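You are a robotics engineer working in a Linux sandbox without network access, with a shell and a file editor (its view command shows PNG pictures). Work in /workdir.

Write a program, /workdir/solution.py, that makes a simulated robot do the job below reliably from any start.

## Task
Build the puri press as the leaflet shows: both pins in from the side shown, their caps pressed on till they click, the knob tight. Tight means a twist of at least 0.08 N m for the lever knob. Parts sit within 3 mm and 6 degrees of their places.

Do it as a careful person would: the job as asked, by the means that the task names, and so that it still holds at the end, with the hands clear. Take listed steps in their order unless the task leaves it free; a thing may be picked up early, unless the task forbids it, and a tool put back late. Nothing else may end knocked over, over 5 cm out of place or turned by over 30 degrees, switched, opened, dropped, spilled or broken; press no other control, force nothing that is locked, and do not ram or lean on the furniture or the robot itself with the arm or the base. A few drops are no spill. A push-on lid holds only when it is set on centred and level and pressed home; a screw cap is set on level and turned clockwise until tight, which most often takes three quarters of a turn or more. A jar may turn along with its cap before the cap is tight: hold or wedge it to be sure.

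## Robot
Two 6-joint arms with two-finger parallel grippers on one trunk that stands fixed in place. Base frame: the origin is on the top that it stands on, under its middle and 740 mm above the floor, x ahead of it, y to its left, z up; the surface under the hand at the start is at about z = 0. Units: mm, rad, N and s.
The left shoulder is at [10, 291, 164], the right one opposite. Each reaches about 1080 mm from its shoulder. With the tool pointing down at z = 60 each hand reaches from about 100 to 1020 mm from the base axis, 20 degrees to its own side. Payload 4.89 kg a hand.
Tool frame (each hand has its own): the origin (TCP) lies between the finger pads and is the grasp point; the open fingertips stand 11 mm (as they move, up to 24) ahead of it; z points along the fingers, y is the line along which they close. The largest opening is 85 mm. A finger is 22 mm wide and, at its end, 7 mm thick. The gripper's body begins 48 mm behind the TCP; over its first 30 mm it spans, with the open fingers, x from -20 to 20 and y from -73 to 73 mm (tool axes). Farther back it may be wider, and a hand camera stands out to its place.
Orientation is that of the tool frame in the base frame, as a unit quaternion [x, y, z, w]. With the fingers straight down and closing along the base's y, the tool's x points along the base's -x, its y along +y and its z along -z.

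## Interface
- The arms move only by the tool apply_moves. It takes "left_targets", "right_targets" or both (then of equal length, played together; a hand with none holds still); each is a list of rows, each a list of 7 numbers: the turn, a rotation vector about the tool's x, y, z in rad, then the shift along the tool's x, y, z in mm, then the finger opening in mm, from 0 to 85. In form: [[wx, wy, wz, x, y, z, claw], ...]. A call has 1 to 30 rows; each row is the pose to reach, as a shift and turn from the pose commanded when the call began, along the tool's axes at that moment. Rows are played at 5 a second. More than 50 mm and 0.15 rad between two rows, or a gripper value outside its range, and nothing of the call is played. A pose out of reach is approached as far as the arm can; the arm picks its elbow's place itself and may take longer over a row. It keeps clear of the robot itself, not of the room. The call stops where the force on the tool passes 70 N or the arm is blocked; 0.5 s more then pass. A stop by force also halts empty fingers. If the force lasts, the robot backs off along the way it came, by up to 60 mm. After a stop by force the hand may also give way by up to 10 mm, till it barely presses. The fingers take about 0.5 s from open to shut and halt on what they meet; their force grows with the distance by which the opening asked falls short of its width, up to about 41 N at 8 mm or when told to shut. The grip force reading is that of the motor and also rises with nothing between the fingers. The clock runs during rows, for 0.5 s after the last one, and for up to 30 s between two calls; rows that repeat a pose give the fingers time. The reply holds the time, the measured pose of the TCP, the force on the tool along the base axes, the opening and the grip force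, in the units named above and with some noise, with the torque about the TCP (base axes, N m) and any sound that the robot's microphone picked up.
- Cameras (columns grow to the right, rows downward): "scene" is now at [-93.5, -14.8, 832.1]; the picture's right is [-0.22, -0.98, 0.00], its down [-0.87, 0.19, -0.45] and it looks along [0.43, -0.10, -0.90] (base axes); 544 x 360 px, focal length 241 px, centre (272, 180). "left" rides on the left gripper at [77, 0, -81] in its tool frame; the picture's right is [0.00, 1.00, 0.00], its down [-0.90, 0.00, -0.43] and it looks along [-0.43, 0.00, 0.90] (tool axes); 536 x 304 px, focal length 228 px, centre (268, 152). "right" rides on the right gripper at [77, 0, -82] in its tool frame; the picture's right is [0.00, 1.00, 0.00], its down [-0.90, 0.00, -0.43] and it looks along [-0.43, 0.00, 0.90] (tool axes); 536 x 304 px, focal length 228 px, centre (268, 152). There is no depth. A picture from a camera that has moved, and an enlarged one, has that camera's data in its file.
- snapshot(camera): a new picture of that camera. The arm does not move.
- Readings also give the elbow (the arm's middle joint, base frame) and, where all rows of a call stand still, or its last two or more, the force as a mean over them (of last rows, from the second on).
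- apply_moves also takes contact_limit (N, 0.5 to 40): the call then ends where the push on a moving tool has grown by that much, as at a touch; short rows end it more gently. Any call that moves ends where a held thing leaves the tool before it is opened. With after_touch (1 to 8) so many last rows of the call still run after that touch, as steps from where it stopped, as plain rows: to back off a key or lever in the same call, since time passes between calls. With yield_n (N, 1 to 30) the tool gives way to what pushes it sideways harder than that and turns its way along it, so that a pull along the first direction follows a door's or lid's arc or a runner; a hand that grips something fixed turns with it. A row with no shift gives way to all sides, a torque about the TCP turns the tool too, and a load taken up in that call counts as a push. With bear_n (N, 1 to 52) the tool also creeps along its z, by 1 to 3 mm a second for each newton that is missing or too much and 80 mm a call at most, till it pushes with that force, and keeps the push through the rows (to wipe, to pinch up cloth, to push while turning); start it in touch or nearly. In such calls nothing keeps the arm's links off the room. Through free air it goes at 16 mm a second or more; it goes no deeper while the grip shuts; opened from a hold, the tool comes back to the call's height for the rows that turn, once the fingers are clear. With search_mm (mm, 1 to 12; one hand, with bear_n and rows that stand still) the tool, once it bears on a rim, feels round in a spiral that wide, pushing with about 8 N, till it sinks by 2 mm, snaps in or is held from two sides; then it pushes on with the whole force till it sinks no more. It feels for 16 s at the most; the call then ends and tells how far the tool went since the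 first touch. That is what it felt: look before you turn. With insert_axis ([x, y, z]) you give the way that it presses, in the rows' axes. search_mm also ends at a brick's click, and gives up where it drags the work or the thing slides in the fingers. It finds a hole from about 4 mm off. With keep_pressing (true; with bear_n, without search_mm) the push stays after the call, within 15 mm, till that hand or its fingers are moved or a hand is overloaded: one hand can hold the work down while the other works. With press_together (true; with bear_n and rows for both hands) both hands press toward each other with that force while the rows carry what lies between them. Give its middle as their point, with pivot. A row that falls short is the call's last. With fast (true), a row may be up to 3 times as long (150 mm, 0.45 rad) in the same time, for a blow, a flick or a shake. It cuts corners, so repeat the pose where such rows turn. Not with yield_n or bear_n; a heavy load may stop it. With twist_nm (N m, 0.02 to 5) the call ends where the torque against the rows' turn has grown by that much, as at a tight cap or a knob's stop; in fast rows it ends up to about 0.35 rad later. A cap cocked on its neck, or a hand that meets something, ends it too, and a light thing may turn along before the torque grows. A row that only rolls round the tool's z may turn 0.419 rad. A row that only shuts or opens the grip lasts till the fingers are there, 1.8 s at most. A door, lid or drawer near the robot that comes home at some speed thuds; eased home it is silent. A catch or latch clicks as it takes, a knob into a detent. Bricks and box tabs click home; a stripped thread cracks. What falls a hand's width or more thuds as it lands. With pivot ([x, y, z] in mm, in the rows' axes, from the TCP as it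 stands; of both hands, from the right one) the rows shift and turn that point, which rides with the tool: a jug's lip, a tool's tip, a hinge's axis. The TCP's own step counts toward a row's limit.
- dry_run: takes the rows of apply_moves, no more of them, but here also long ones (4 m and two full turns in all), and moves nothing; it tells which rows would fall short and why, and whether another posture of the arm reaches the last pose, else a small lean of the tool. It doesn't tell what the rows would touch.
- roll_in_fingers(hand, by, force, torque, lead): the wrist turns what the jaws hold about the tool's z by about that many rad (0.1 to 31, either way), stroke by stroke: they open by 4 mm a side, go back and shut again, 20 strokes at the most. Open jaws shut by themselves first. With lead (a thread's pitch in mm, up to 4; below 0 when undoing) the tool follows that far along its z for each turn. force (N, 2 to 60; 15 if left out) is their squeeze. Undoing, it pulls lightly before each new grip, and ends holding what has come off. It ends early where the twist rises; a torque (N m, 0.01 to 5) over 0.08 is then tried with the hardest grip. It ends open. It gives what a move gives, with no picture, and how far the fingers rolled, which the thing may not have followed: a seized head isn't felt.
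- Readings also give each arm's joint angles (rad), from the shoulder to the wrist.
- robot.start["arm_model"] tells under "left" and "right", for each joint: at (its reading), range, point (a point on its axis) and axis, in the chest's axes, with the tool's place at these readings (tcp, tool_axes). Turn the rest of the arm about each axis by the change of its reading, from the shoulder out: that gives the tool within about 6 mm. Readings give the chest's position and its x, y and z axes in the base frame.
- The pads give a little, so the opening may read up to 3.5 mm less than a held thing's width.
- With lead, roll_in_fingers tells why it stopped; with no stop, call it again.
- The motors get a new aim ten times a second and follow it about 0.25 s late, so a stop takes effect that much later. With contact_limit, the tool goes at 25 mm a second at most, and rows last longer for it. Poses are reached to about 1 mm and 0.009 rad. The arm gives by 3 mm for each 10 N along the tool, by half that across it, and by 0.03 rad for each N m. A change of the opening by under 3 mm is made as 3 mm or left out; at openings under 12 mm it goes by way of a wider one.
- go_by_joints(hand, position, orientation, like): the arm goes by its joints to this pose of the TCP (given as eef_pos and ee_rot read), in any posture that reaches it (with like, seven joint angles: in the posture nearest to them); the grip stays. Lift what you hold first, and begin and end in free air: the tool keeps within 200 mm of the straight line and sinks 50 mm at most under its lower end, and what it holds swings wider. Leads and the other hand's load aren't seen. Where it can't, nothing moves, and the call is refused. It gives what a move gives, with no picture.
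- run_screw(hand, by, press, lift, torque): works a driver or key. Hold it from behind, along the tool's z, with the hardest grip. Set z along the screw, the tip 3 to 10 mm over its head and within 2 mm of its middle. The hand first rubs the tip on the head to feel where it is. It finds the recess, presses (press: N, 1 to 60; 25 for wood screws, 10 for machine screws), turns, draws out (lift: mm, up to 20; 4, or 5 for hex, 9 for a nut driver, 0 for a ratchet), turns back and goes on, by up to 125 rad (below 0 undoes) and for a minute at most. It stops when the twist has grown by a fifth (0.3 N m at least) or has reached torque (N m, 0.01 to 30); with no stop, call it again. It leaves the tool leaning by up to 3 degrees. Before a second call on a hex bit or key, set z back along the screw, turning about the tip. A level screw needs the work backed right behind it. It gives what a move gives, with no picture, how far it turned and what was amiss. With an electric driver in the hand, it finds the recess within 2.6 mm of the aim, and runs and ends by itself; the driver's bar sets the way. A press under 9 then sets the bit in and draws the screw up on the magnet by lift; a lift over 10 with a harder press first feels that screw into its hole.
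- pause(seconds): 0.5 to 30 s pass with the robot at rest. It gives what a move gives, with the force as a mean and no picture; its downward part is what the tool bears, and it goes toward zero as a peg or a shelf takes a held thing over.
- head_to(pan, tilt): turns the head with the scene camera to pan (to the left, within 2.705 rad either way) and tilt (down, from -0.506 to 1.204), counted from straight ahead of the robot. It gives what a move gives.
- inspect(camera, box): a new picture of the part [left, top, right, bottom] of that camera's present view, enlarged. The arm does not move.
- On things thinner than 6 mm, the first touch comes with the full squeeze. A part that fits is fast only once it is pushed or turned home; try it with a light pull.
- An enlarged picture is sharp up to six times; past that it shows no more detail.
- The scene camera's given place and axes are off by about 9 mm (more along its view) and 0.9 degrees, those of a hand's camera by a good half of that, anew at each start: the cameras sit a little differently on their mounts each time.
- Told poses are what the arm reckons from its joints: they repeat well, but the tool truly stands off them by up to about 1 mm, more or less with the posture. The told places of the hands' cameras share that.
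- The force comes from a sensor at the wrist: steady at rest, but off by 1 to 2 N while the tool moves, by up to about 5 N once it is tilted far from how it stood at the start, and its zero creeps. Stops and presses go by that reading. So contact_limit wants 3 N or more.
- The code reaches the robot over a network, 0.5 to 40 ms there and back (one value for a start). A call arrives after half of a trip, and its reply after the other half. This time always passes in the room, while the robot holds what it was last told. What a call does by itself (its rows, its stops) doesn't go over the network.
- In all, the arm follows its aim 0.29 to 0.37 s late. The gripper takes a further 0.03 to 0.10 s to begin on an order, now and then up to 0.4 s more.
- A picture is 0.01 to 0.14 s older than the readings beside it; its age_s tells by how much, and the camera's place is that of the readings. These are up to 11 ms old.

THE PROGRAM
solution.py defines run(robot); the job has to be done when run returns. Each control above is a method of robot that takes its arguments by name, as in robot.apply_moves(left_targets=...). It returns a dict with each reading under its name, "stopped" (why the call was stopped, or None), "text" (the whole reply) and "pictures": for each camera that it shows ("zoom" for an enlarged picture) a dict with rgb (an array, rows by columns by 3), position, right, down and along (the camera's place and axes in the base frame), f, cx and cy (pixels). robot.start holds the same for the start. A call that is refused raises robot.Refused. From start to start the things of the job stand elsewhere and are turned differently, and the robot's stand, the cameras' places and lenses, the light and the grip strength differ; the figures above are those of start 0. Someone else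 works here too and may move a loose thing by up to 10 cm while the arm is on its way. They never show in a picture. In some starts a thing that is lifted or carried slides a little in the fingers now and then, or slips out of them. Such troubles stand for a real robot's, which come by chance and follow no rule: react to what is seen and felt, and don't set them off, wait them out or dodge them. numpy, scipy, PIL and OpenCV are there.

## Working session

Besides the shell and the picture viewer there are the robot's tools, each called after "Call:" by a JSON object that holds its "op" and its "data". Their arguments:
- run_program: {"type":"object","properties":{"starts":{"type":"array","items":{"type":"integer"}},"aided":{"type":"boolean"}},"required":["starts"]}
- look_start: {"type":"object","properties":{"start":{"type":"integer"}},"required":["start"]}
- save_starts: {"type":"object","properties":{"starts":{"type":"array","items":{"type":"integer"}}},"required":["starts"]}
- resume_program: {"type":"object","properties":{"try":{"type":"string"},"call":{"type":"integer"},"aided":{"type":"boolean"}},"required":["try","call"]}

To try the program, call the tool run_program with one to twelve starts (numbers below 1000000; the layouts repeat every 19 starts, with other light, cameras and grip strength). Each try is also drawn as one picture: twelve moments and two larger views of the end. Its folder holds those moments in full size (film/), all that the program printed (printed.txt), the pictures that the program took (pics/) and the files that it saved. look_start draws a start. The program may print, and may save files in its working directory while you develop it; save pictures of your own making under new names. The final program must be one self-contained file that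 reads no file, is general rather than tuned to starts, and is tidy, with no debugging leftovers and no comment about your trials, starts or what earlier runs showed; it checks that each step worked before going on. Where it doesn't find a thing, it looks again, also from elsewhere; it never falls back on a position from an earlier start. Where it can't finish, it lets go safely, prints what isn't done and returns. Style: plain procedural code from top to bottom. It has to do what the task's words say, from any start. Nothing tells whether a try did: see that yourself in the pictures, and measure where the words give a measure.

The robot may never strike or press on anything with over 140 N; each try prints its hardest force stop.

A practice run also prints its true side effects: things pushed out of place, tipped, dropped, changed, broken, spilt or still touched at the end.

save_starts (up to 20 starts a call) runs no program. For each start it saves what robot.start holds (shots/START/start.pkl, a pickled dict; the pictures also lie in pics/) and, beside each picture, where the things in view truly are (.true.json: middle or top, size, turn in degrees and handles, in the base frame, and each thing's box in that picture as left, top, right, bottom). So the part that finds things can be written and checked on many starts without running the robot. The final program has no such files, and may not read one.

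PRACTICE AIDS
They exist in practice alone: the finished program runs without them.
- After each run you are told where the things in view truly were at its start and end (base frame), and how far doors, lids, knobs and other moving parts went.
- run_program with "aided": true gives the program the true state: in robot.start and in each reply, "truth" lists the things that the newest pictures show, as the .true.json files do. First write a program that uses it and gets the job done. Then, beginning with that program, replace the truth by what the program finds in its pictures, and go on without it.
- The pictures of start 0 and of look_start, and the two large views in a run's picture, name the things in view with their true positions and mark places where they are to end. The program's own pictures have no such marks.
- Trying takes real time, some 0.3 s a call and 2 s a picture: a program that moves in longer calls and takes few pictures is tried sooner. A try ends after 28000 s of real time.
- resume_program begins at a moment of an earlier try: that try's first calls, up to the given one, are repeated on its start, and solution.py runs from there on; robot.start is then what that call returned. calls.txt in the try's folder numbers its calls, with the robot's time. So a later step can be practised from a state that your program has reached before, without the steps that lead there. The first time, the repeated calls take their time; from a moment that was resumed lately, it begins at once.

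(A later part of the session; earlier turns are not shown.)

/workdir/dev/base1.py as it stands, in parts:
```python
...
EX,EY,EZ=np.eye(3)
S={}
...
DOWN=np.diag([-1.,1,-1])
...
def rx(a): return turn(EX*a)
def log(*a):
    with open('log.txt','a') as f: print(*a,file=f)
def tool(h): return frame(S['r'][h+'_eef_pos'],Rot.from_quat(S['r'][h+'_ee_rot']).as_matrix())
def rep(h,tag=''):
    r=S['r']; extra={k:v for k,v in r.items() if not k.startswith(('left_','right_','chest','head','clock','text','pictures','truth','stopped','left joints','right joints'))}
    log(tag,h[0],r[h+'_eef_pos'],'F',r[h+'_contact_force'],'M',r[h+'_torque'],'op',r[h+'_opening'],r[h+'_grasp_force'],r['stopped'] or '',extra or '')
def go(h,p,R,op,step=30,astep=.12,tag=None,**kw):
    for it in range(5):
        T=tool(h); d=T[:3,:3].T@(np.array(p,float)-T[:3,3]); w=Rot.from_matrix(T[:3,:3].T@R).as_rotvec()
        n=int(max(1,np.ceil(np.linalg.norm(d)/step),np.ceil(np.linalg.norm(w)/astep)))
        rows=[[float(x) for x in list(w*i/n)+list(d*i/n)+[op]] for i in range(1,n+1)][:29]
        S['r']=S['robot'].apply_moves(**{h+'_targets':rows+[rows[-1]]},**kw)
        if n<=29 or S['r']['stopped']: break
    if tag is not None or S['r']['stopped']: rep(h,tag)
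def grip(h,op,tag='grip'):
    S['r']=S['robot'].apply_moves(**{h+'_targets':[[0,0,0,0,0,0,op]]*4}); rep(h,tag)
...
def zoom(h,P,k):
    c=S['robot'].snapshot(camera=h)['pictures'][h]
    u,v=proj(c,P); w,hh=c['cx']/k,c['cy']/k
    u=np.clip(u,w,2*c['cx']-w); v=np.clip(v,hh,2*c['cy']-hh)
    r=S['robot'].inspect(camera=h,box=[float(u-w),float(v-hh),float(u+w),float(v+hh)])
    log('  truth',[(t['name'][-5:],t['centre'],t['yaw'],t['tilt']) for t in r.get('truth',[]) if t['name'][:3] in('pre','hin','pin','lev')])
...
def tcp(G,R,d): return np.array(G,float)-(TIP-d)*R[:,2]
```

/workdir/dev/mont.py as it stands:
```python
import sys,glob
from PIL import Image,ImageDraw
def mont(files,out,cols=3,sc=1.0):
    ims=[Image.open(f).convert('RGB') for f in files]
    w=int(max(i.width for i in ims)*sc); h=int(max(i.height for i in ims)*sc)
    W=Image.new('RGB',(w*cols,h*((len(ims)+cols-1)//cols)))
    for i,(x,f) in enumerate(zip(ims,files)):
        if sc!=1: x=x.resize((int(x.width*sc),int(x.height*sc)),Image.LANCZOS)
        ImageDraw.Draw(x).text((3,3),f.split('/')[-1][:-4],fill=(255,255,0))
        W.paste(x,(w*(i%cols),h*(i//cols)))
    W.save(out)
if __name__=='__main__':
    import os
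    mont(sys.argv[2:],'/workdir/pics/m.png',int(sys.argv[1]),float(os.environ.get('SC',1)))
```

View /workdir/pics/m.png

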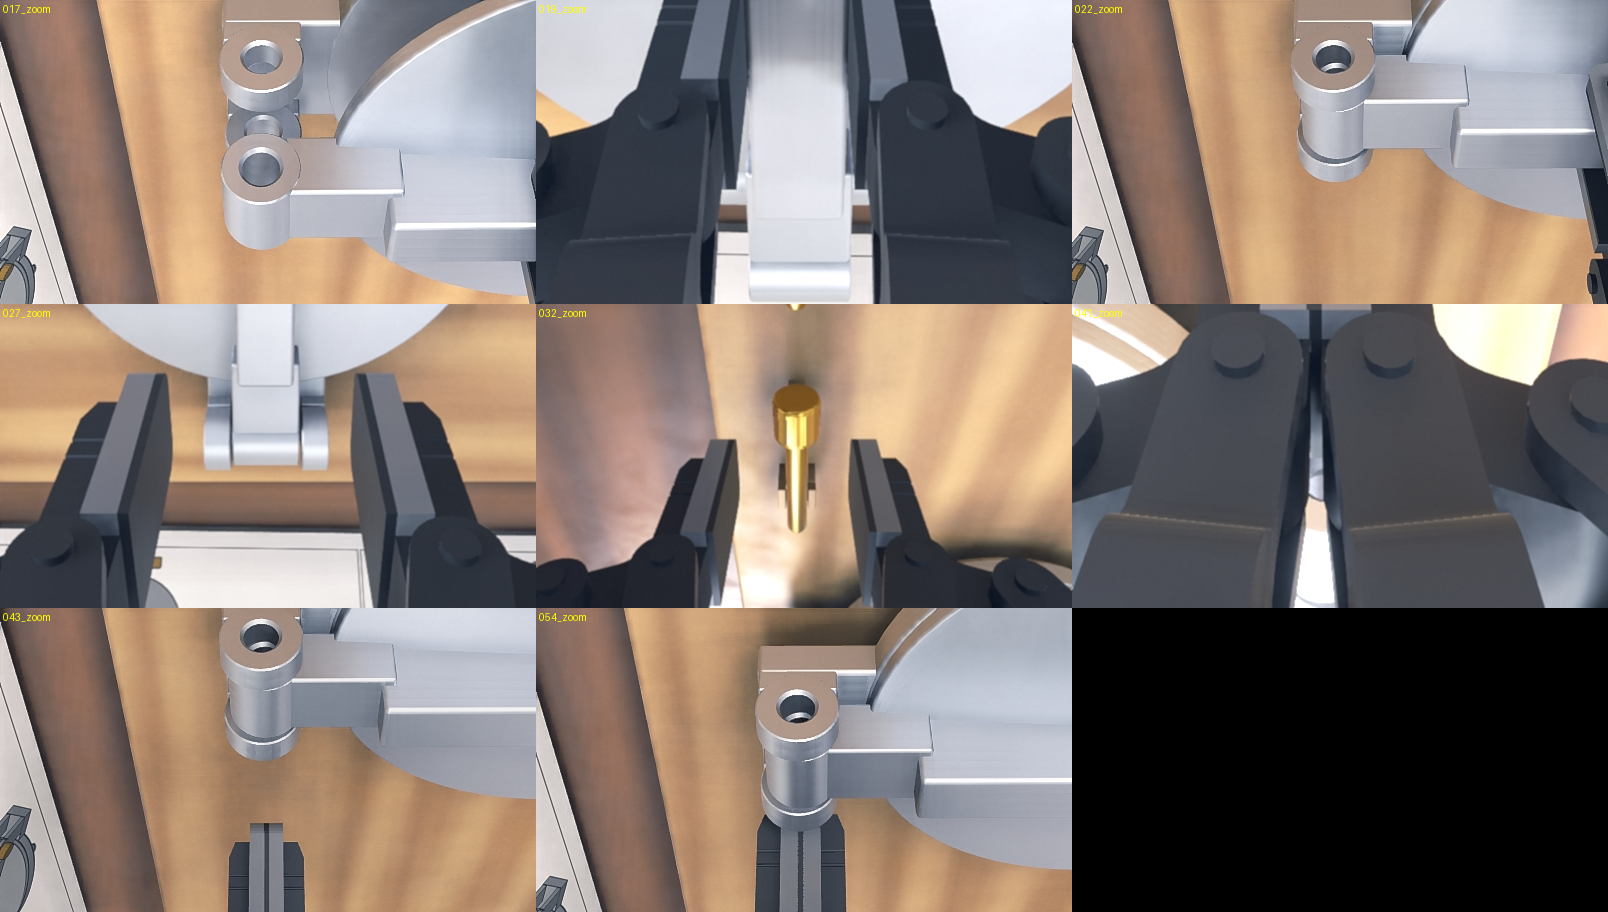

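```bash
cd /workdir; sed -n 18,26p runs/006_start12/calls.txt | cut -c1-80; cat dev/base1.py > solution.py; cat >> solution.py <<'E'
def run(robot):
    S['r']=robot.start; S['robot']=robot; h='left'; b=np.array([332,50,12.])
    R=L; G=np.array([237,189+19+13,26.])
    go(h,tcp(G+[0,0,110],R,6),R,32); go(h,tcp(G+[0,0,30],R,6),R,32); go(h,tcp(G,R,6),R,32,step=5,contact_limit=6,tag='at pin'); grip(h,0)
    go(h,tcp(G+[0,0,80],R,6),R,0,step=12,tag='lifted')
    H=b+[93,21.4+13,31]
    go(h,tcp(H+[0,62,60],R,6),R,0);go(h,tcp(H+[0,62,0],R,6),R,0,step=10,tag='pre'); zoom('left',H-[0,0,0],3); zoom('right',H-[0,5,0],4)
    for y in (50,44,36,20,10,2,-2):
        go(h,tcp(H+[0,y,0],R,6),R,0,step=2,contact_limit=5,tag=f'ins {y}')
    zoom('right',H-[0,40,0],4)
    grip(h,30); go(h,tcp(H+[0,0,50],R,6),R,30)
    R=rx(-.5)@L; E=b+[93,21.4+16,31]
    go(h,tcp(E+[0,30,50],R,6),R,0); go(h,tcp(E+[0,30,0],R,6),R,0); zoom('right',H-[0,0,0],3)
    go(h,tcp(E+[0,5,0],R,6),R,0,step=2,contact_limit=4,tag='back')
    h='right'; R=rx(.2)@RR; G=np.array([309,-175-13,28.])
    go(h,[380,-150,160],R,34); go(h,tcp(G+[0,0,90],R,5),R,34); go(h,tcp(G+[0,0,30],R,5),R,34); go(h,tcp(G,R,5),R,34,step=5,contact_limit=6,tag='at cap'); grip(h,0)
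    go(h,tcp(G+[0,0,90],R,5),R,0,step=12,tag='lifted')
    C=b+[93,-21.4-13,31]
    go(h,tcp(C+[0,-20,70],R,5),R,0); go(h,tcp(C+[0,-20,0],R,5),R,0,step=10,tag='pre'); zoom('right',C+[0,13,0],3); zoom('left',C+[0,13,0],3)
    for y in (12,10,8,6,5,4,3,2,1,0,-1,-2,-3,-4,-5,-6,-7):
        d=R.T@(tcp(C+[0,-y,0],R,5)-tool(h)[:3,3]) if y==12 else R.T@EY*(2 if y>=6 else 1)
        S['r']=robot.apply_moves(right_targets=[[0,0,0]+list(map(float,d))+[0]]*2); rep(h,f'cap {y}'); rep('left','      ')
        if abs(S['r']['right_contact_force'][1])>30: break
    zoom('right',C+[0,13,0],3); zoom('scene',C+[0,33,0],6)
E
```

```text
18 32.3 s inspect
19 34.0 s apply_moves
20 35.7 s apply_moves
21 35.7 s snapshot
22 35.8 s inspect
23 39.5 s apply_moves
24 41.0 s apply_moves
25 41.0 s snapshot
26 41.0 s inspect
```

Call:
{"op": "resume_program", "data": {"try": "006_start12", "call": 22, "aided": true}}

```text
start 12: the program ran to its end; ended at 109 s after 60 calls; force stops 0; side effects: wj puri base is still touched; wj pin is still touched; wj pin cap is still touched; picture: runs/007_start12/film.png
truly, at the start (base frame, mm): press plate middle [369.0, 245.0, 25.0], turned -90.0 degrees; press lever middle [343.0, -105.0, 33.0], turned -90.0 degrees; hinge pin middle [237.0, 293.0, 26.0], turned -85.0 degrees; hinge pin middle [237.0, 189.0, 26.0], turned -85.0 degrees; lever knob middle [407.0, -232.0, 28.0], turned 98.0 degrees; red chutney pot middle [528.0, 521.0, 26.0], turned -90.0 degrees; puri press leaflet middle [606.0, 90.0, 133.0], turned -91.0 degrees; green chutney pot middle [528.0, 599.0, 26.0], turned -90.0 degrees; egg pakoda middle [444.0, 521.0, 25.0], turned -60.0 degrees; platter middle [450.0, 560.0, 6.0], turned -90.0 degrees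; press base middle [332.0, 50.0, 45.0], turned -90.0 degrees; small bamboo board middle [340.0, 50.0, 13.0], turned -90.0 degrees
truly, at the end (base frame, mm): press plate middle [346.0, 50.0, 45.0], turned -90.0 degrees; press lever middle [343.0, -105.0, 33.0], turned -90.0 degrees; hinge pin middle [236.0, 293.0, 26.0], turned -1.0 degrees; hinge pin middle [426.0, 55.0, 42.0], turned -176.0 degrees; lever knob middle [407.0, -232.0, 28.0], turned 98.0 degrees; pin cap middle [425.0, 21.0, 43.0], turned -1.0 degrees; press base middle [333.0, 50.0, 45.0], turned -90.0 degrees; small bamboo board middle [340.0, 50.0, 13.0], turned -90.0 degrees; puri press leaflet middle [606.0, 90.0, 133.0], turned -91.0 degrees; egg pakoda middle [444.0, 521.0, 25.0], turned -60.0 degrees; egg pakoda middle [368.0, 521.0, 25.0], turned 160.0 degrees
```

```bash
cd /workdir; cat runs/007_start12/log.txt | grep -v truth | cut -c1-200 | sed 's/M \[[^]]*\]//'; python3 dev/mont.py 3 $(ls runs/007_start12/pics/*zoom.png | tail -8); tail -3 runs/007_start12/calls.txt
```

```text
at pin l [237.2, 221.2, 44.4] F [0.4, -0.1, 0.4]  op 31.6 0.1  
grip l [237.2, 221.2, 44.4] F [0.3, 0.1, 0.4]  op 15.6 27.0  
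lifted l [236.6, 221.4, 123.8] F [0.6, 0.0, -1.2]  op 15.6 27.0  
pre l [425.0, 146.3, 60.8] F [0.7, 0.2, -0.4]  op 15.6 27.0  
ins 50 l [425.0, 135.0, 61.0] F [0.8, 0.5, -0.5]  op 15.6 26.5  
ins 44 l [424.8, 128.0, 61.2] F [1.0, 0.5, -1.1]  op 15.6 26.7  
ins 36 l [425.4, 120.3, 60.9] F [0.4, 0.5, -0.7]  op 15.6 27.1  
ins 20 l [425.0, 104.3, 61.4] F [0.1, 1.3, -0.2]  op 15.6 26.8  
ins 10 l [424.7, 94.8, 60.6] F [-0.1, 1.1, -0.7]  op 15.6 26.6  
ins 2 l [425.1, 86.1, 61.2] F [-0.3, 1.0, -0.1]  op 15.6 26.9  
ins -2 l [425.4, 83.6, 60.9] F [-0.1, 0.1, -0.3]  op 15.6 27.0 stopped in row 3 (left hand): the force on the tool changed by as much as was asked; the commanded pose now lies on
grip l [425.4, 83.7, 60.9] F [0.6, 0.4, 0.0]  op 30.0 0.1  
back l [424.5, 107.3, 58.2] F [1.2, -0.2, -0.5]  op 0.0 20.4 stopped in row 12 (left hand): the force on the tool changed by as much as was asked; the commanded pose now lies on th
at cap r [309.1, -192.0, 46.8] F [-0.2, -0.5, -0.1]  op 34.5 0.0  
grip r [309.3, -191.9, 46.9] F [-0.5, -0.8, 2.3]  op 17.9 26.9  
lifted r [308.6, -191.2, 136.0] F [-0.4, -0.3, -1.2]  op 17.9 26.9  
pre r [425.3, -8.3, 62.2] F [-0.3, -0.2, -0.7]  op 17.9 26.8  
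cap 12 r [424.7, 0.1, 61.1] F [-0.2, -0.9, -0.5]  op 17.9 26.9  
       l [424.5, 107.4, 58.2] F [0.9, 0.0, -0.2]  op 0.0 20.4  
cap 10 r [424.5, 2.1, 61.2] F [-0.4, -1.5, -0.6]  op 17.9 26.5  
       l [424.5, 107.4, 58.2] F [1.0, -0.2, -0.5]  op 0.0 21.0  
cap 8 r [425.5, 4.3, 61.0] F [-0.8, -0.9, -0.7]  op 17.9 26.8  
       l [424.5, 107.4, 58.2] F [1.2, -0.4, -0.5]  op 0.0 20.7  
cap 6 r [425.3, 6.4, 61.1] F [-0.3, -0.9, -1.0]  op 17.9 26.8  
       l [424.6, 107.4, 58.2] F [1.1, -0.1, -0.2]  op 0.0 20.4  
cap 5 r [425.2, 7.0, 61.6] F [-0.2, -0.8, -0.9]  op 17.9 27.2  
       l [424.5, 107.4, 58.2] F [1.2, -0.2, -0.3]  op 0.0 21.0  
cap 4 r [425.1, 7.9, 61.6] F [-0.1, -1.7, -1.3]  op 17.9 27.2  
       l [424.6, 107.6, 58.3] F [1.0, 0.5, -0.4]  op 0.0 17.7  
cap 3 r [425.3, 8.6, 61.7] F [-0.2, -3.7, -1.1]  op 17.9 26.6  
       l [424.6, 107.9, 58.4] F [0.8, 2.4, -0.6]  op 0.0 16.8  
cap 2 r [425.2, 9.1, 61.4] F [-0.1, -5.6, -0.9]  op 17.9 26.3  
       l [424.6, 108.4, 58.5] F [0.9, 3.9, 0.1]  op 0.0 16.7  
cap 1 r [425.2, 9.1, 61.4] F [-0.1, -8.0, -0.2]  op 17.9 26.8  
       l [424.5, 108.6, 58.5] F [1.0, 4.0, 0.0]  op 0.0 16.9  
cap 0 r [425.2, 9.4, 61.3] F [0.0, -10.8, -0.1]  op 17.9 26.8  
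       l [424.5, 108.8, 58.5] F [1.0, 4.7, 0.2]  op 0.0 16.8  
cap -1 r [425.1, 10.2, 61.6] F [0.8, -13.0, -0.5]  op 17.9 27.1  
       l [424.5, 109.3, 58.3] F [1.3, 6.2, -0.1]  op 0.0 17.2  
cap -2 r [425.2, 10.5, 61.6] F [0.8, -14.0, 0.1]  op 17.9 27.2  
       l [424.5, 109.6, 58.3] F [1.1, 6.5, -0.2]  op 0.0 16.8  
cap -3 r [425.2, 11.1, 61.6] F [1.0, -15.9, 0.3]  op 17.9 27.2  
       l [424.6, 110.0, 58.3] F [0.9, 8.3, -0.5]  op 0.0 16.7  
cap -4 r [425.3, 11.8, 61.3] F [0.4, -16.7, -0.1]  op 17.9 26.9  
       l [424.6, 110.2, 58.3] F [0.8, 9.1, 0.2]  op 0.0 17.2  
cap -5 r [425.1, 13.0, 61.4] F [0.5, -16.9, -0.3]  op 17.9 27.0  
       l [424.9, 110.5, 58.4] F [0.9, 10.0, 0.2]  op 0.0 17.2  
cap -6 r [425.2, 13.2, 61.4] F [0.5, -18.1, 0.2]  op 17.9 27.0  
       l [424.7, 110.4, 58.6] F [1.1, 10.5, 0.2]  op 0.0 17.1  
cap -7 r [425.3, 14.1, 61.5] F [0.7, -19.8, 0.5]  op 17.9 27.1  
       l [424.7, 110.9, 58.6] F [0.7, 12.2, 0.1]  op 0.0 16.8  
80 109.2 s inspect
81 109.2 s snapshot
82 109.3 s inspect
```

View /workdir/pics/m.png

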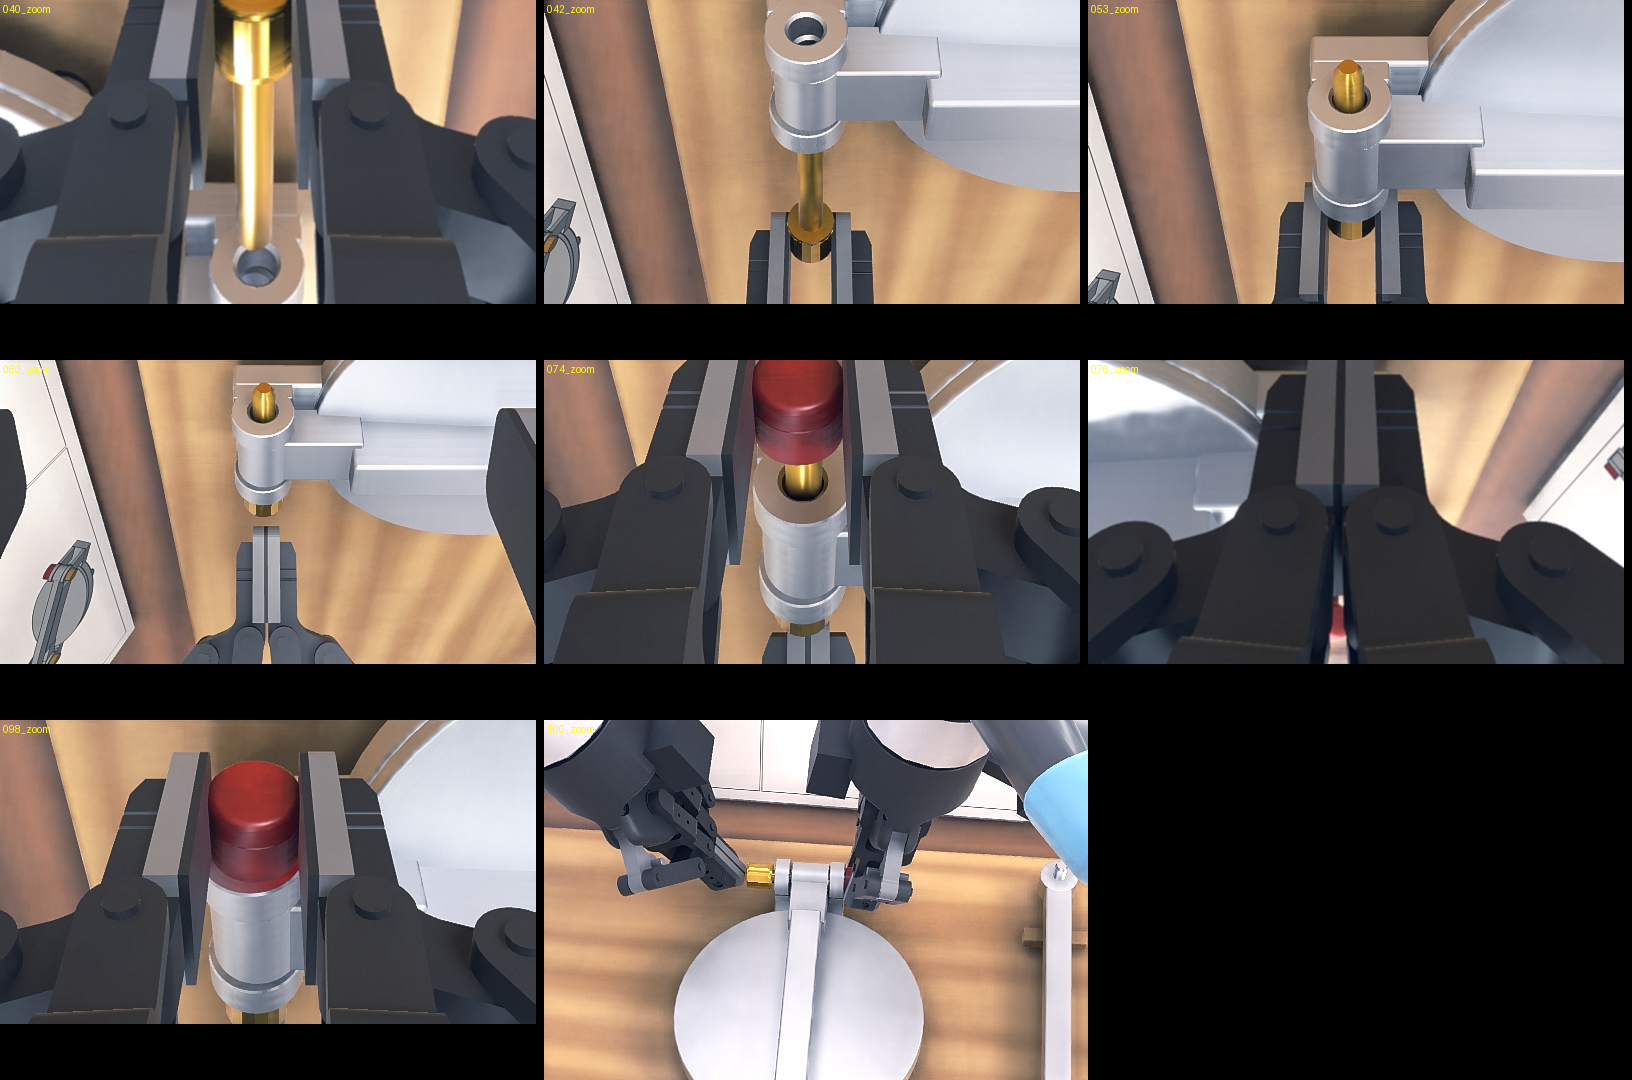

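```bash
cd /workdir; cat dev/base1.py > solution.py; cat >> solution.py <<'E'
def run(robot):
    S['r']=robot.start; S['robot']=robot; b=np.array([333,50,12.]); S['r']=robot.pause(seconds=.5)
    for i in range(14):
        d=tool('left')[:3,:3].T@-EY
        S['r']=robot.apply_moves(left_targets=[[0,0,0]+list(map(float,d))+[0]]*2); rep('left',f'push {i}'); rep('right','      ')
        if 'click' in S['r']['text']: log(S['r']['text'].split('\n')[-1]); break
    for h,s in (('left',1),('right',-1)):
        T=tool(h); go(h,T[:3,3]+[0,s*(8 if s>0 else 0),0],T[:3,:3],0,tag='relax')
    grip('right',34)
    for h,s in (('left',1),('right',-1)):
        T=tool(h); go(h,T[:3,3]+[0,s*20,90],T[:3,:3],34 if s<0 else 0)
    zoom('scene',b+[93,0,31],6)
    go('left',[300,220,170],L,85)
    h='right'; lv=np.array([239,-105,28.])
    go(h,tcp(lv+[105,0,110],DOWN,0),DOWN,36); go(h,tcp(lv+[105,0,0],DOWN,5),DOWN,36,step=15,contact_limit=6,tag='at lever'); grip(h,0)
    go(h,tcp(lv+[105,0,80],DOWN,5),DOWN,0,step=12,tag='lifted'); P=b+[12,0,54]
    go(h,tcp(P+[0,0,40],DOWN,5),DOWN,0,step=20); go(h,tcp(P+[0,0,26],DOWN,5),DOWN,0,step=10,tag='over'); zoom('left',b+[-93,0,60],4); zoom('right',b+[-93,0,60],3)
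    go(h,tcp(P+[0,0,-3],DOWN,5),DOWN,0,step=2,contact_limit=5,tag='down'); grip(h,30); go(h,tcp(P+[0,0,80],DOWN,5),DOWN,30); zoom('left',b+[-93,0,60],4)
    R=rx(.2)@RR; go(h,[240,-60,150],R,85)
    h='left'; R=rx(.45)@RR; G=np.array([237,293+19+11,26.])
    go(h,[300,200,160],DOWN,32); go(h,tcp(G+[0,-30,90],R,6),R,32); go(h,tcp(G+[0,0,30],R,6),R,32); zoom(h,G,2); go(h,tcp(G,R,6),R,32,step=5,contact_limit=6,tag='at pin'); grip(h,0)
    go(h,tcp(G+[0,-30,80],R,6),R,0,step=12,tag='lifted')
    H=b+[-93,21.4+11,54]
    go('right',[240,-120,150],rx(.3)@RR,85)
    go(h,tcp(H+[0,62,40],R,6),R,0);go(h,tcp(H+[0,62,0],R,6),R,0,step=10,tag='pre'); zoom('left',H,2); zoom('right',H-[0,5,0],4)
    for y in (50,44,36,20,10):
        go(h,tcp(H+[0,y,0],R,6),R,0,step=2,contact_limit=5,tag=f'ins {y}')
    grip(h,30); go(h,tcp(H+[0,10,60],R,6),R,30)
    R=rx(-.4)@L; E=b+[-93,21.4+16,54]
    go(h,tcp(E+[0,35,60],R,6),DOWN,0); go(h,tcp(E+[0,35,50],R,6),R,0); go(h,tcp(E+[0,35,0],R,6),R,0)
    go(h,tcp(E+[0,5,0],R,6),R,0,step=2,contact_limit=4,tag='back')
    h='right'; R=rx(.2)@RR; G=np.array([249,-175-13,28.])
    go(h,tcp(G+[0,0,90],R,5),R,34); go(h,tcp(G+[0,0,30],R,5),R,34); go(h,tcp(G,R,5),R,34,step=5,contact_limit=6,tag='at cap'); grip(h,0)
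    go(h,tcp(G+[0,0,90],R,5),R,0,step=12,tag='lifted')
    C=b+[-93,-21.4-13,54]
    go(h,tcp(C+[0,-20,50],R,5),R,0); go(h,tcp(C+[0,-20,0],R,5),R,0,step=10,tag='pre')
    go(h,tcp(C,R,5),R,0,step=2,contact_limit=4,tag='on')
    for i in range(14):
        S['r']=robot.apply_moves(left_targets=[[0,0,0]+list(map(float,tool('left')[:3,:3].T@-EY*1.5))+[0]]*2,right_targets=[[0,0,0]+list(map(float,tool('right')[:3,:3].T@EY*1.5))+[0]]*2); rep('left',f'push {i}'); rep('right','      ')
        if 'click' in S['r']['text']: break
    for h,s in (('left',1),('right',-1)):
        T=tool(h); go(h,T[:3,3]+[0,s*(8 if s>0 else 0),0],T[:3,:3],0,tag='relax')
    grip('right',34)
    for h,s in (('left',1),('right',-1)):
        T=tool(h); go(h,T[:3,3]+[0,s*20,90],T[:3,:3],34 if s<0 else 0)
    zoom('scene',b+[0,0,31],3)
E
```

```text
(no output)
```

Call:
{"op": "resume_program", "data": {"try": "007_start12", "call": 82, "aided": true}}

```text
start 12: the program ran to its end; ended at 248 s after 94 calls; force stops 0; side effects: none; picture: runs/008_start12/film.png
truly, at the start (base frame, mm): press plate middle [369.0, 245.0, 25.0], turned -90.0 degrees; press lever middle [343.0, -105.0, 33.0], turned -90.0 degrees; hinge pin middle [237.0, 293.0, 26.0], turned -85.0 degrees; hinge pin middle [237.0, 189.0, 26.0], turned -85.0 degrees; lever knob middle [407.0, -232.0, 28.0], turned 98.0 degrees; red chutney pot middle [528.0, 521.0, 26.0], turned -90.0 degrees; puri press leaflet middle [606.0, 90.0, 133.0], turned -91.0 degrees; green chutney pot middle [528.0, 599.0, 26.0], turned -90.0 degrees; egg pakoda middle [444.0, 521.0, 25.0], turned -60.0 degrees; platter middle [450.0, 560.0, 6.0], turned -90.0 degrees; press base middle [332.0, 50.0, 45.0], turned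 -90.0 degrees; small bamboo board middle [340.0, 50.0, 13.0], turned -90.0 degrees
truly, at the end (base frame, mm): press plate middle [341.0, 36.0, 45.0], turned -96.0 degrees; press lever middle [343.0, -105.0, 33.0], turned -90.0 degrees; hinge pin middle [236.0, 55.0, 65.0], turned -8.0 degrees; hinge pin middle [421.0, 40.0, 43.0], turned -146.0 degrees; pin cap middle [232.0, 22.0, 65.0], turned -8.0 degrees; pin cap middle [420.0, -19.0, 20.0], turned 74.0 degrees; press base middle [328.0, 40.0, 45.0], turned -97.0 degrees; small bamboo board middle [340.0, 50.0, 13.0], turned -90.0 degrees; puri press leaflet middle [606.0, 90.0, 133.0], turned -91.0 degrees
```

```bash
cd /workdir; cat runs/008_start12/log.txt | grep -v truth | cut -c1-170 | sed 's/M \[[^]]*\]//' | awk 'NR<9||NR>24'; python3 dev/mont.py 3 $(ls runs/008_start12/pics/*zoom.png | tail -8); tail -3 runs/008_start12/calls.txt
```

```text
push 0 l [425.3, 110.3, 58.6] F [1.5, 13.2, -0.1]  op 0.0 17.1  
       r [424.6, 14.2, 61.0] F [-1.4, -18.9, -0.1]  op 17.9 26.8  
push 1 l [425.3, 109.7, 59.5] F [2.0, 14.6, -0.3]  op 0.0 17.0  
       r [424.6, 14.2, 61.0] F [-0.9, -18.8, 0.5]  op 17.6 26.5  
push 2 l [425.0, 109.2, 58.6] F [1.8, 16.3, 0.4]  op 0.0 17.1  
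       r [424.6, 14.3, 61.0] F [-1.0, -18.8, 0.6]  op 17.6 26.8  
push 3 l [425.0, 109.0, 58.7] F [1.5, 20.4, -0.2]  op 0.0 16.9  
       r [424.6, 14.3, 61.0] F [-0.9, -18.7, 0.4]  op 17.6 26.8  
push 12 l [425.9, 105.0, 59.1] F [2.4, 35.6, 1.4]  op 0.0 17.5  
       r [425.2, 11.1, 60.8] F [-0.2, -28.7, 0.8]  op 17.6 26.9  
push 13 l [426.1, 104.4, 59.0] F [2.6, 38.3, 1.6]  op 0.0 16.8  
       r [425.3, 10.5, 60.8] F [-0.2, -30.4, 1.2]  op 17.6 27.2  
relax l [425.5, 106.9, 58.8] F [1.7, 19.3, 0.2]  op 0.0 17.2  
relax r [425.4, 12.3, 60.8] F [1.5, -25.2, -0.4]  op 17.6 27.0  
grip r [424.1, 13.5, 59.1] F [-2.2, -20.2, -3.6]  op 34.1 0.0  
at lever r [343.9, -105.2, 47.3] F [0.0, -0.5, 0.2]  op 36.8 0.0  
grip r [343.9, -105.2, 47.3] F [-0.5, -0.4, 0.0]  op 16.0 26.9  
lifted r [344.2, -104.8, 120.1] F [0.3, 0.2, 0.0]  op 0.0 22.0 stopped in row 7 (right hand): the held thing left the tool; the commanded pose is no
over r [345.7, 49.3, 111.0] F [0.3, 0.0, 0.3]  op 0.0 21.8  
down r [344.2, 50.7, 82.2] F [0.4, 0.3, 0.3]  op 0.0 21.9  
grip r [344.2, 50.7, 82.2] F [0.4, 0.1, 0.5]  op 30.0 0.1  
at pin l [237.4, 314.7, 42.0] F [0.6, 0.3, -0.1]  op 31.6 0.0  
grip l [237.4, 314.7, 41.9] F [0.6, 0.6, 0.0]  op 15.6 27.0  
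lifted l [236.5, 285.4, 122.2] F [1.3, 1.1, -1.0]  op 15.6 26.8  
pre l [240.4, 136.7, 82.0] F [0.7, 0.6, 0.1]  op 15.6 26.7  
ins 50 l [240.3, 124.6, 82.4] F [0.2, 1.0, -0.9]  op 15.6 26.6  
ins 44 l [239.8, 117.9, 81.8] F [0.3, 1.7, -0.5]  op 15.2 26.3  
ins 36 l [240.2, 111.2, 82.1] F [0.2, 1.0, -0.7]  op 15.2 26.7  
ins 20 l [239.8, 93.9, 82.1] F [-0.2, 1.4, -0.9]  op 15.2 26.6  
ins 10 l [240.3, 85.2, 82.4] F [-0.4, 2.2, -1.5]  op 15.2 26.9  
grip l [240.3, 85.2, 82.4] F [0.7, 1.4, -0.2]  op 30.4 0.1  
back l [240.3, 104.9, 82.0] F [1.6, -1.0, -0.2]  op 0.0 20.1 stopped in row 15 (left hand): the force on the tool changed by as much as was asked; the
at cap r [249.4, -191.6, 46.5] F [-0.7, -0.6, 0.2]  op 34.5 0.1  
grip r [249.4, -191.6, 46.6] F [-0.5, -0.7, 0.2]  op 17.9 26.6  
lifted r [248.5, -191.9, 136.5] F [-0.2, 0.0, -0.8]  op 17.6 27.1  
pre r [239.6, -8.8, 84.1] F [-0.6, -0.7, -0.1]  op 17.6 26.4  
on r [240.2, 7.4, 84.6] F [-0.6, -1.0, -0.7]  op 17.6 26.9 stopped in row 11 (right hand): the force on the tool changed by as much as was asked; the 
push 0 l [240.4, 104.6, 82.2] F [2.1, 3.3, 0.1]  op 0.0 17.1  
       r [240.1, 7.3, 84.5] F [-0.9, -4.7, -0.6]  op 17.6 26.6  
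push 1 l [240.5, 104.2, 82.2] F [1.1, 10.8, 0.6]  op 0.0 17.4  
       r [240.7, 7.6, 84.3] F [-1.5, -12.0, 0.3]  op 17.6 27.0  
push 2 l [240.7, 103.3, 82.6] F [1.2, 13.5, 0.6]  op 0.0 17.4  {'heard': 'snap'}
       r [240.1, 7.8, 83.8] F [-2.3, -14.5, 0.5]  op 17.6 26.6  {'heard': 'snap'}
push 3 l [240.5, 102.9, 82.5] F [2.2, 15.7, 0.1]  op 0.0 17.0  
       r [240.3, 8.7, 84.2] F [-2.1, -16.3, -0.1]  op 17.6 26.9  
push 4 l [240.5, 102.6, 82.5] F [2.9, 22.5, 1.4]  op 0.0 17.3  
       r [240.3, 9.6, 83.6] F [-1.9, -19.8, 0.7]  op 17.6 26.9  
push 5 l [240.5, 102.5, 82.5] F [2.3, 27.4, 4.3]  op 0.0 17.3  
       r [240.3, 9.7, 83.6] F [-0.8, -25.1, 0.7]  op 17.6 26.9  
push 6 l [240.4, 102.3, 82.5] F [1.7, 30.9, 5.0]  op 0.0 16.9  
       r [240.3, 9.7, 83.7] F [-0.1, -28.6, 1.2]  op 17.6 26.4  
push 7 l [240.4, 102.1, 82.7] F [2.7, 38.1, 3.1]  op 0.0 17.0  
       r [240.4, 9.9, 83.7] F [0.3, -34.9, 2.5]  op 17.6 26.7  
push 8 l [240.2, 102.0, 82.8] F [2.7, 42.0, 3.3]  op 0.0 17.2  
       r [240.4, 10.0, 83.8] F [0.3, -38.8, 3.0]  op 17.6 26.8  
push 9 l [240.1, 101.9, 82.8] F [2.7, 45.9, 3.5]  op 0.0 17.0  
       r [240.3, 10.3, 84.0] F [0.6, -45.8, 3.9]  op 17.6 27.1  
push 10 l [240.1, 101.8, 82.9] F [2.6, 53.1, 4.4]  op 0.0 17.6  
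       r [240.2, 10.4, 84.0] F [0.9, -49.3, 4.1]  op 17.6 26.6  
push 11 l [240.1, 101.7, 82.9] F [2.5, 56.8, 4.7]  op 0.0 16.6  
       r [240.2, 10.5, 84.0] F [1.2, -52.7, 4.9]  op 17.6 26.4  
push 12 l [240.3, 101.5, 83.0] F [2.1, 63.2, 5.2]  op 0.0 16.6  
       r [239.8, 10.7, 84.0] F [-2.2, -58.8, 6.2]  op 17.6 26.8  
push 13 l [240.4, 101.3, 82.9] F [1.4, 67.2, 5.8]  op 0.0 16.5  
       r [239.7, 10.7, 84.0] F [-0.4, -63.0, 7.0]  op 17.6 26.5  
relax l [240.8, 103.6, 82.5] F [3.2, 46.5, 4.7]  op 0.0 16.8  
relax r [238.6, 12.6, 83.8] F [-5.2, -54.7, 6.6]  op 17.6 26.9  
grip r [239.9, 15.1, 81.8] F [0.1, -46.2, -1.9]  op 34.8 0.8  
174 248.3 s apply_moves
175 248.3 s snapshot
176 248.4 s inspect
```

View /workdir/pics/m.png

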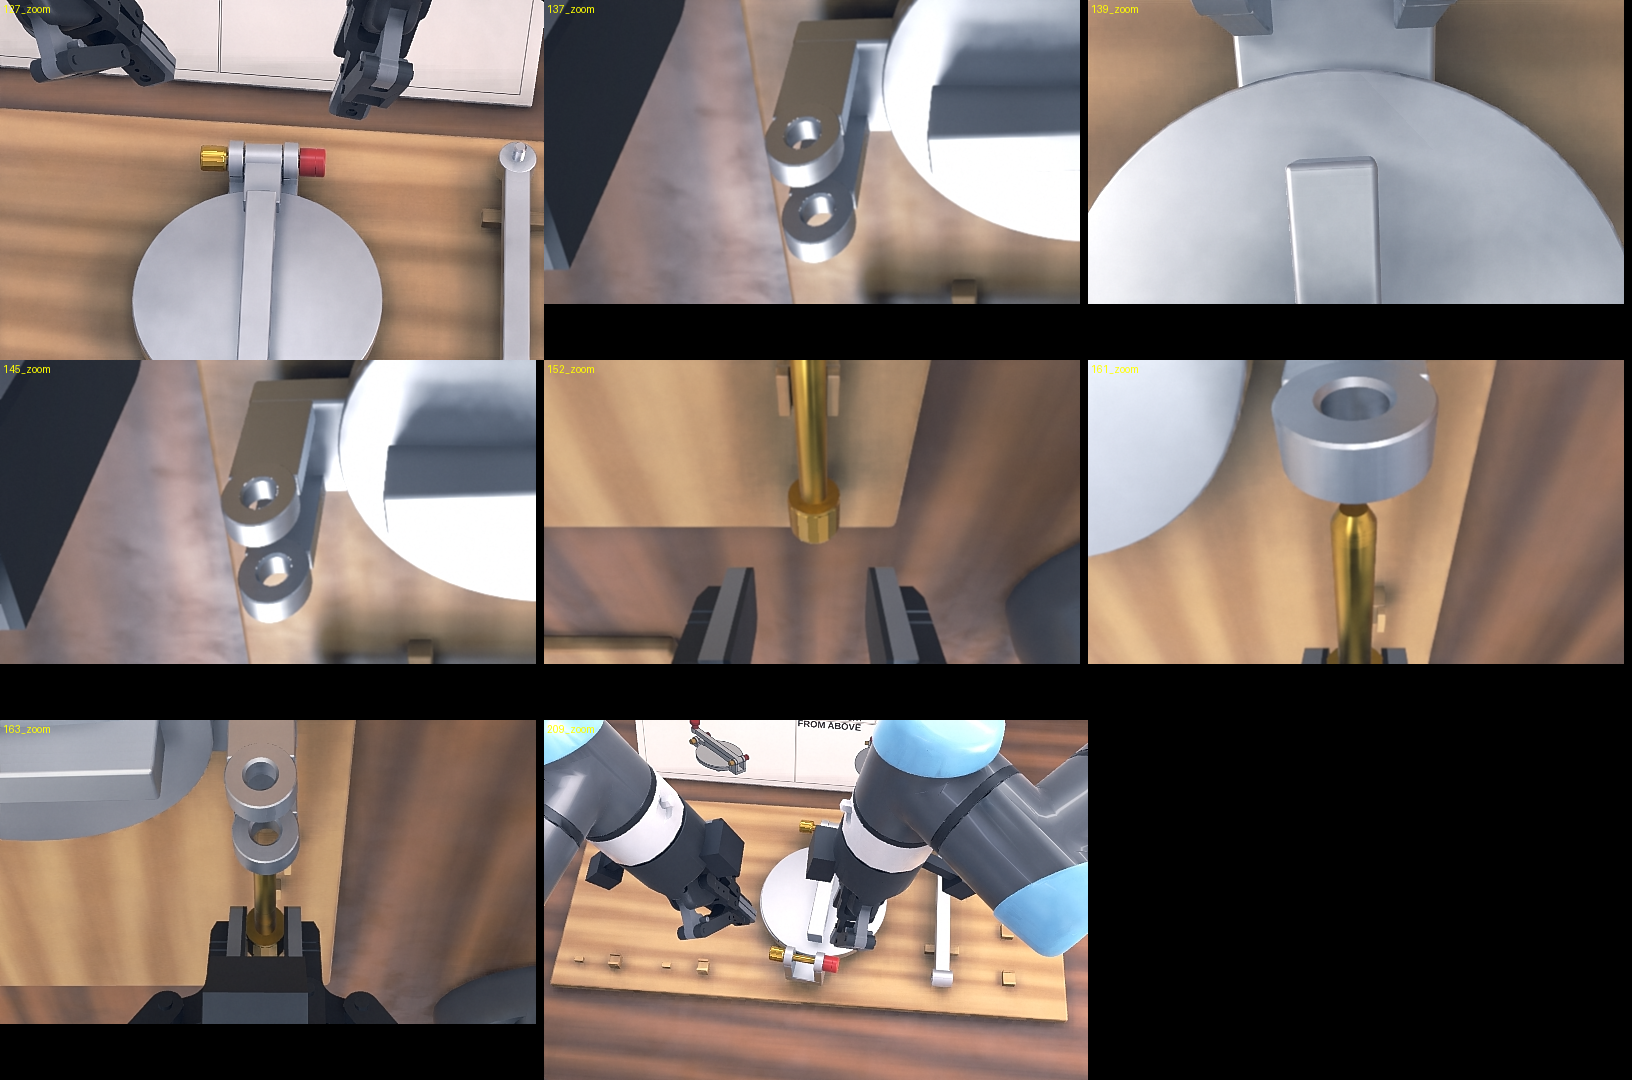

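```bash
cd /workdir; grep "lifted r" runs/008_start12/log.txt | head -1; sed -n '97,112p;168,176p' runs/008_start12/calls.txt | cut -c1-100 | tr '\n' ';'; cat dev/base1.py > solution.py; cat >> solution.py <<'E'
def run(robot):
    S['r']=robot.start; S['robot']=robot; b=np.array([333,50,12.]); rep('right'); rep('left')
    zoom('scene',b+[-93,0,70],5); zoom('scene',b+[-93,0,150],2); zoom('right',b+[-93,-30,54],2)
    S['r']=robot.pause(seconds=2); rep('right'); rep('left')
    grip('right',50); rep('left'); zoom('scene',b+[-93,0,70],5)
E
```

```text
lifted r [344.2, -104.8, 120.1] F [0.3, 0.2, 0.0] M [-0.03, 0.06, -0.02] op 0.0 22.0 stopped in row 7 (right hand): the held thing left the tool; the commanded pose is now the measured one 
97 125.7 s apply_moves;98 126.8 s apply_moves;99 127.9 s apply_moves;100 129.6 s apply_moves;101 131.3 s apply_moves;102 133.0 s apply_moves;103 133.0 s snapshot;104 133.0 s inspect;105 135.1 s apply_moves;106 138.8 s apply_moves;107 144.3 s apply_moves;108 146.0 s apply_moves;109 147.8 s apply_moves;110 150.3 s apply_moves;111 151.6 s apply_moves;112 151.6 s snapshot;168 239.9 s apply_moves;169 241.0 s apply_moves;170 242.1 s apply_moves;171 243.2 s apply_moves;172 244.9 s apply_moves;173 246.6 s apply_moves;174 248.3 s apply_moves;175 248.3 s snapshot;176 248.4 s inspect;
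```

Call:
{"op": "resume_program", "data": {"try": "008_start12", "call": 172, "aided": true}}

```text
start 12: the program ran to its end; ended at 247 s after 10 calls; force stops 0; side effects: wj puri base is still touched; wj pin is still touched; picture: runs/009_start12/film.png
truly, at the start (base frame, mm): press plate middle [369.0, 245.0, 25.0], turned -90.0 degrees; press lever middle [343.0, -105.0, 33.0], turned -90.0 degrees; hinge pin middle [237.0, 293.0, 26.0], turned -85.0 degrees; hinge pin middle [237.0, 189.0, 26.0], turned -85.0 degrees; lever knob middle [407.0, -232.0, 28.0], turned 98.0 degrees; red chutney pot middle [528.0, 521.0, 26.0], turned -90.0 degrees; puri press leaflet middle [606.0, 90.0, 133.0], turned -91.0 degrees; green chutney pot middle [528.0, 599.0, 26.0], turned -90.0 degrees; egg pakoda middle [444.0, 521.0, 25.0], turned -60.0 degrees; platter middle [450.0, 560.0, 6.0], turned -90.0 degrees; press base middle [332.0, 50.0, 45.0], turned -90.0 degrees; small bamboo board middle [340.0, 50.0, 13.0], turned -90.0 degrees
truly, at the end (base frame, mm): press plate middle [351.0, 55.0, 45.0], turned -82.0 degrees; press lever middle [355.0, 56.0, 77.0], turned -84.0 degrees; hinge pin middle [243.0, 42.0, 66.0], turned -2.0 degrees; lever knob middle [407.0, -232.0, 28.0], turned 98.0 degrees; press base middle [337.0, 53.0, 45.0], turned -82.0 degrees; small bamboo board middle [340.0, 50.0, 13.0], turned -90.0 degrees; puri press leaflet middle [606.0, 90.0, 133.0], turned -91.0 degrees
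```

```bash
cd /workdir; cat runs/009_start12/log.txt | grep -v truth | cut -c1-170; python3 dev/mont.py 2 $(ls runs/009_start12/pics/*zoom.png | tail -4)
```

```text
 r [241.6, 6.2, 36.6] F [-4.1, -23.4, 2.4] M [-0.25, -0.16, 0.07] op 35.6 0.0  {'arm_model': {'left': {'at': [-0.11903, 0.26546, 0.0, 1.47515, 1.74027, 1.57045, -0.11903]
 l [239.9, 97.9, 83.5] F [-0.6, 26.6, 4.1] M [0.41, 0.29, -0.13] op 0.0 17.4  {'arm_model': {'left': {'at': [-0.11903, 0.26546, 0.0, 1.47515, 1.74027, 1.57045, -0.11903],
 r [241.7, 6.2, 36.6] F [-3.9, -23.8, 2.5] M [-0.25, -0.14, 0.08] op 35.6 0.1  
 l [239.9, 97.8, 83.4] F [-0.7, 25.9, 4.1] M [0.42, 0.27, -0.12] op 0.0 16.4  
grip r [241.1, 6.8, 34.8] F [-3.2, -19.5, -2.9] M [-0.29, 0.05, -0.28] op 50.8 0.0  
 l [240.8, 95.9, 83.3] F [1.8, 17.5, 2.6] M [0.42, 0.21, -0.05] op 0.0 16.8  
```

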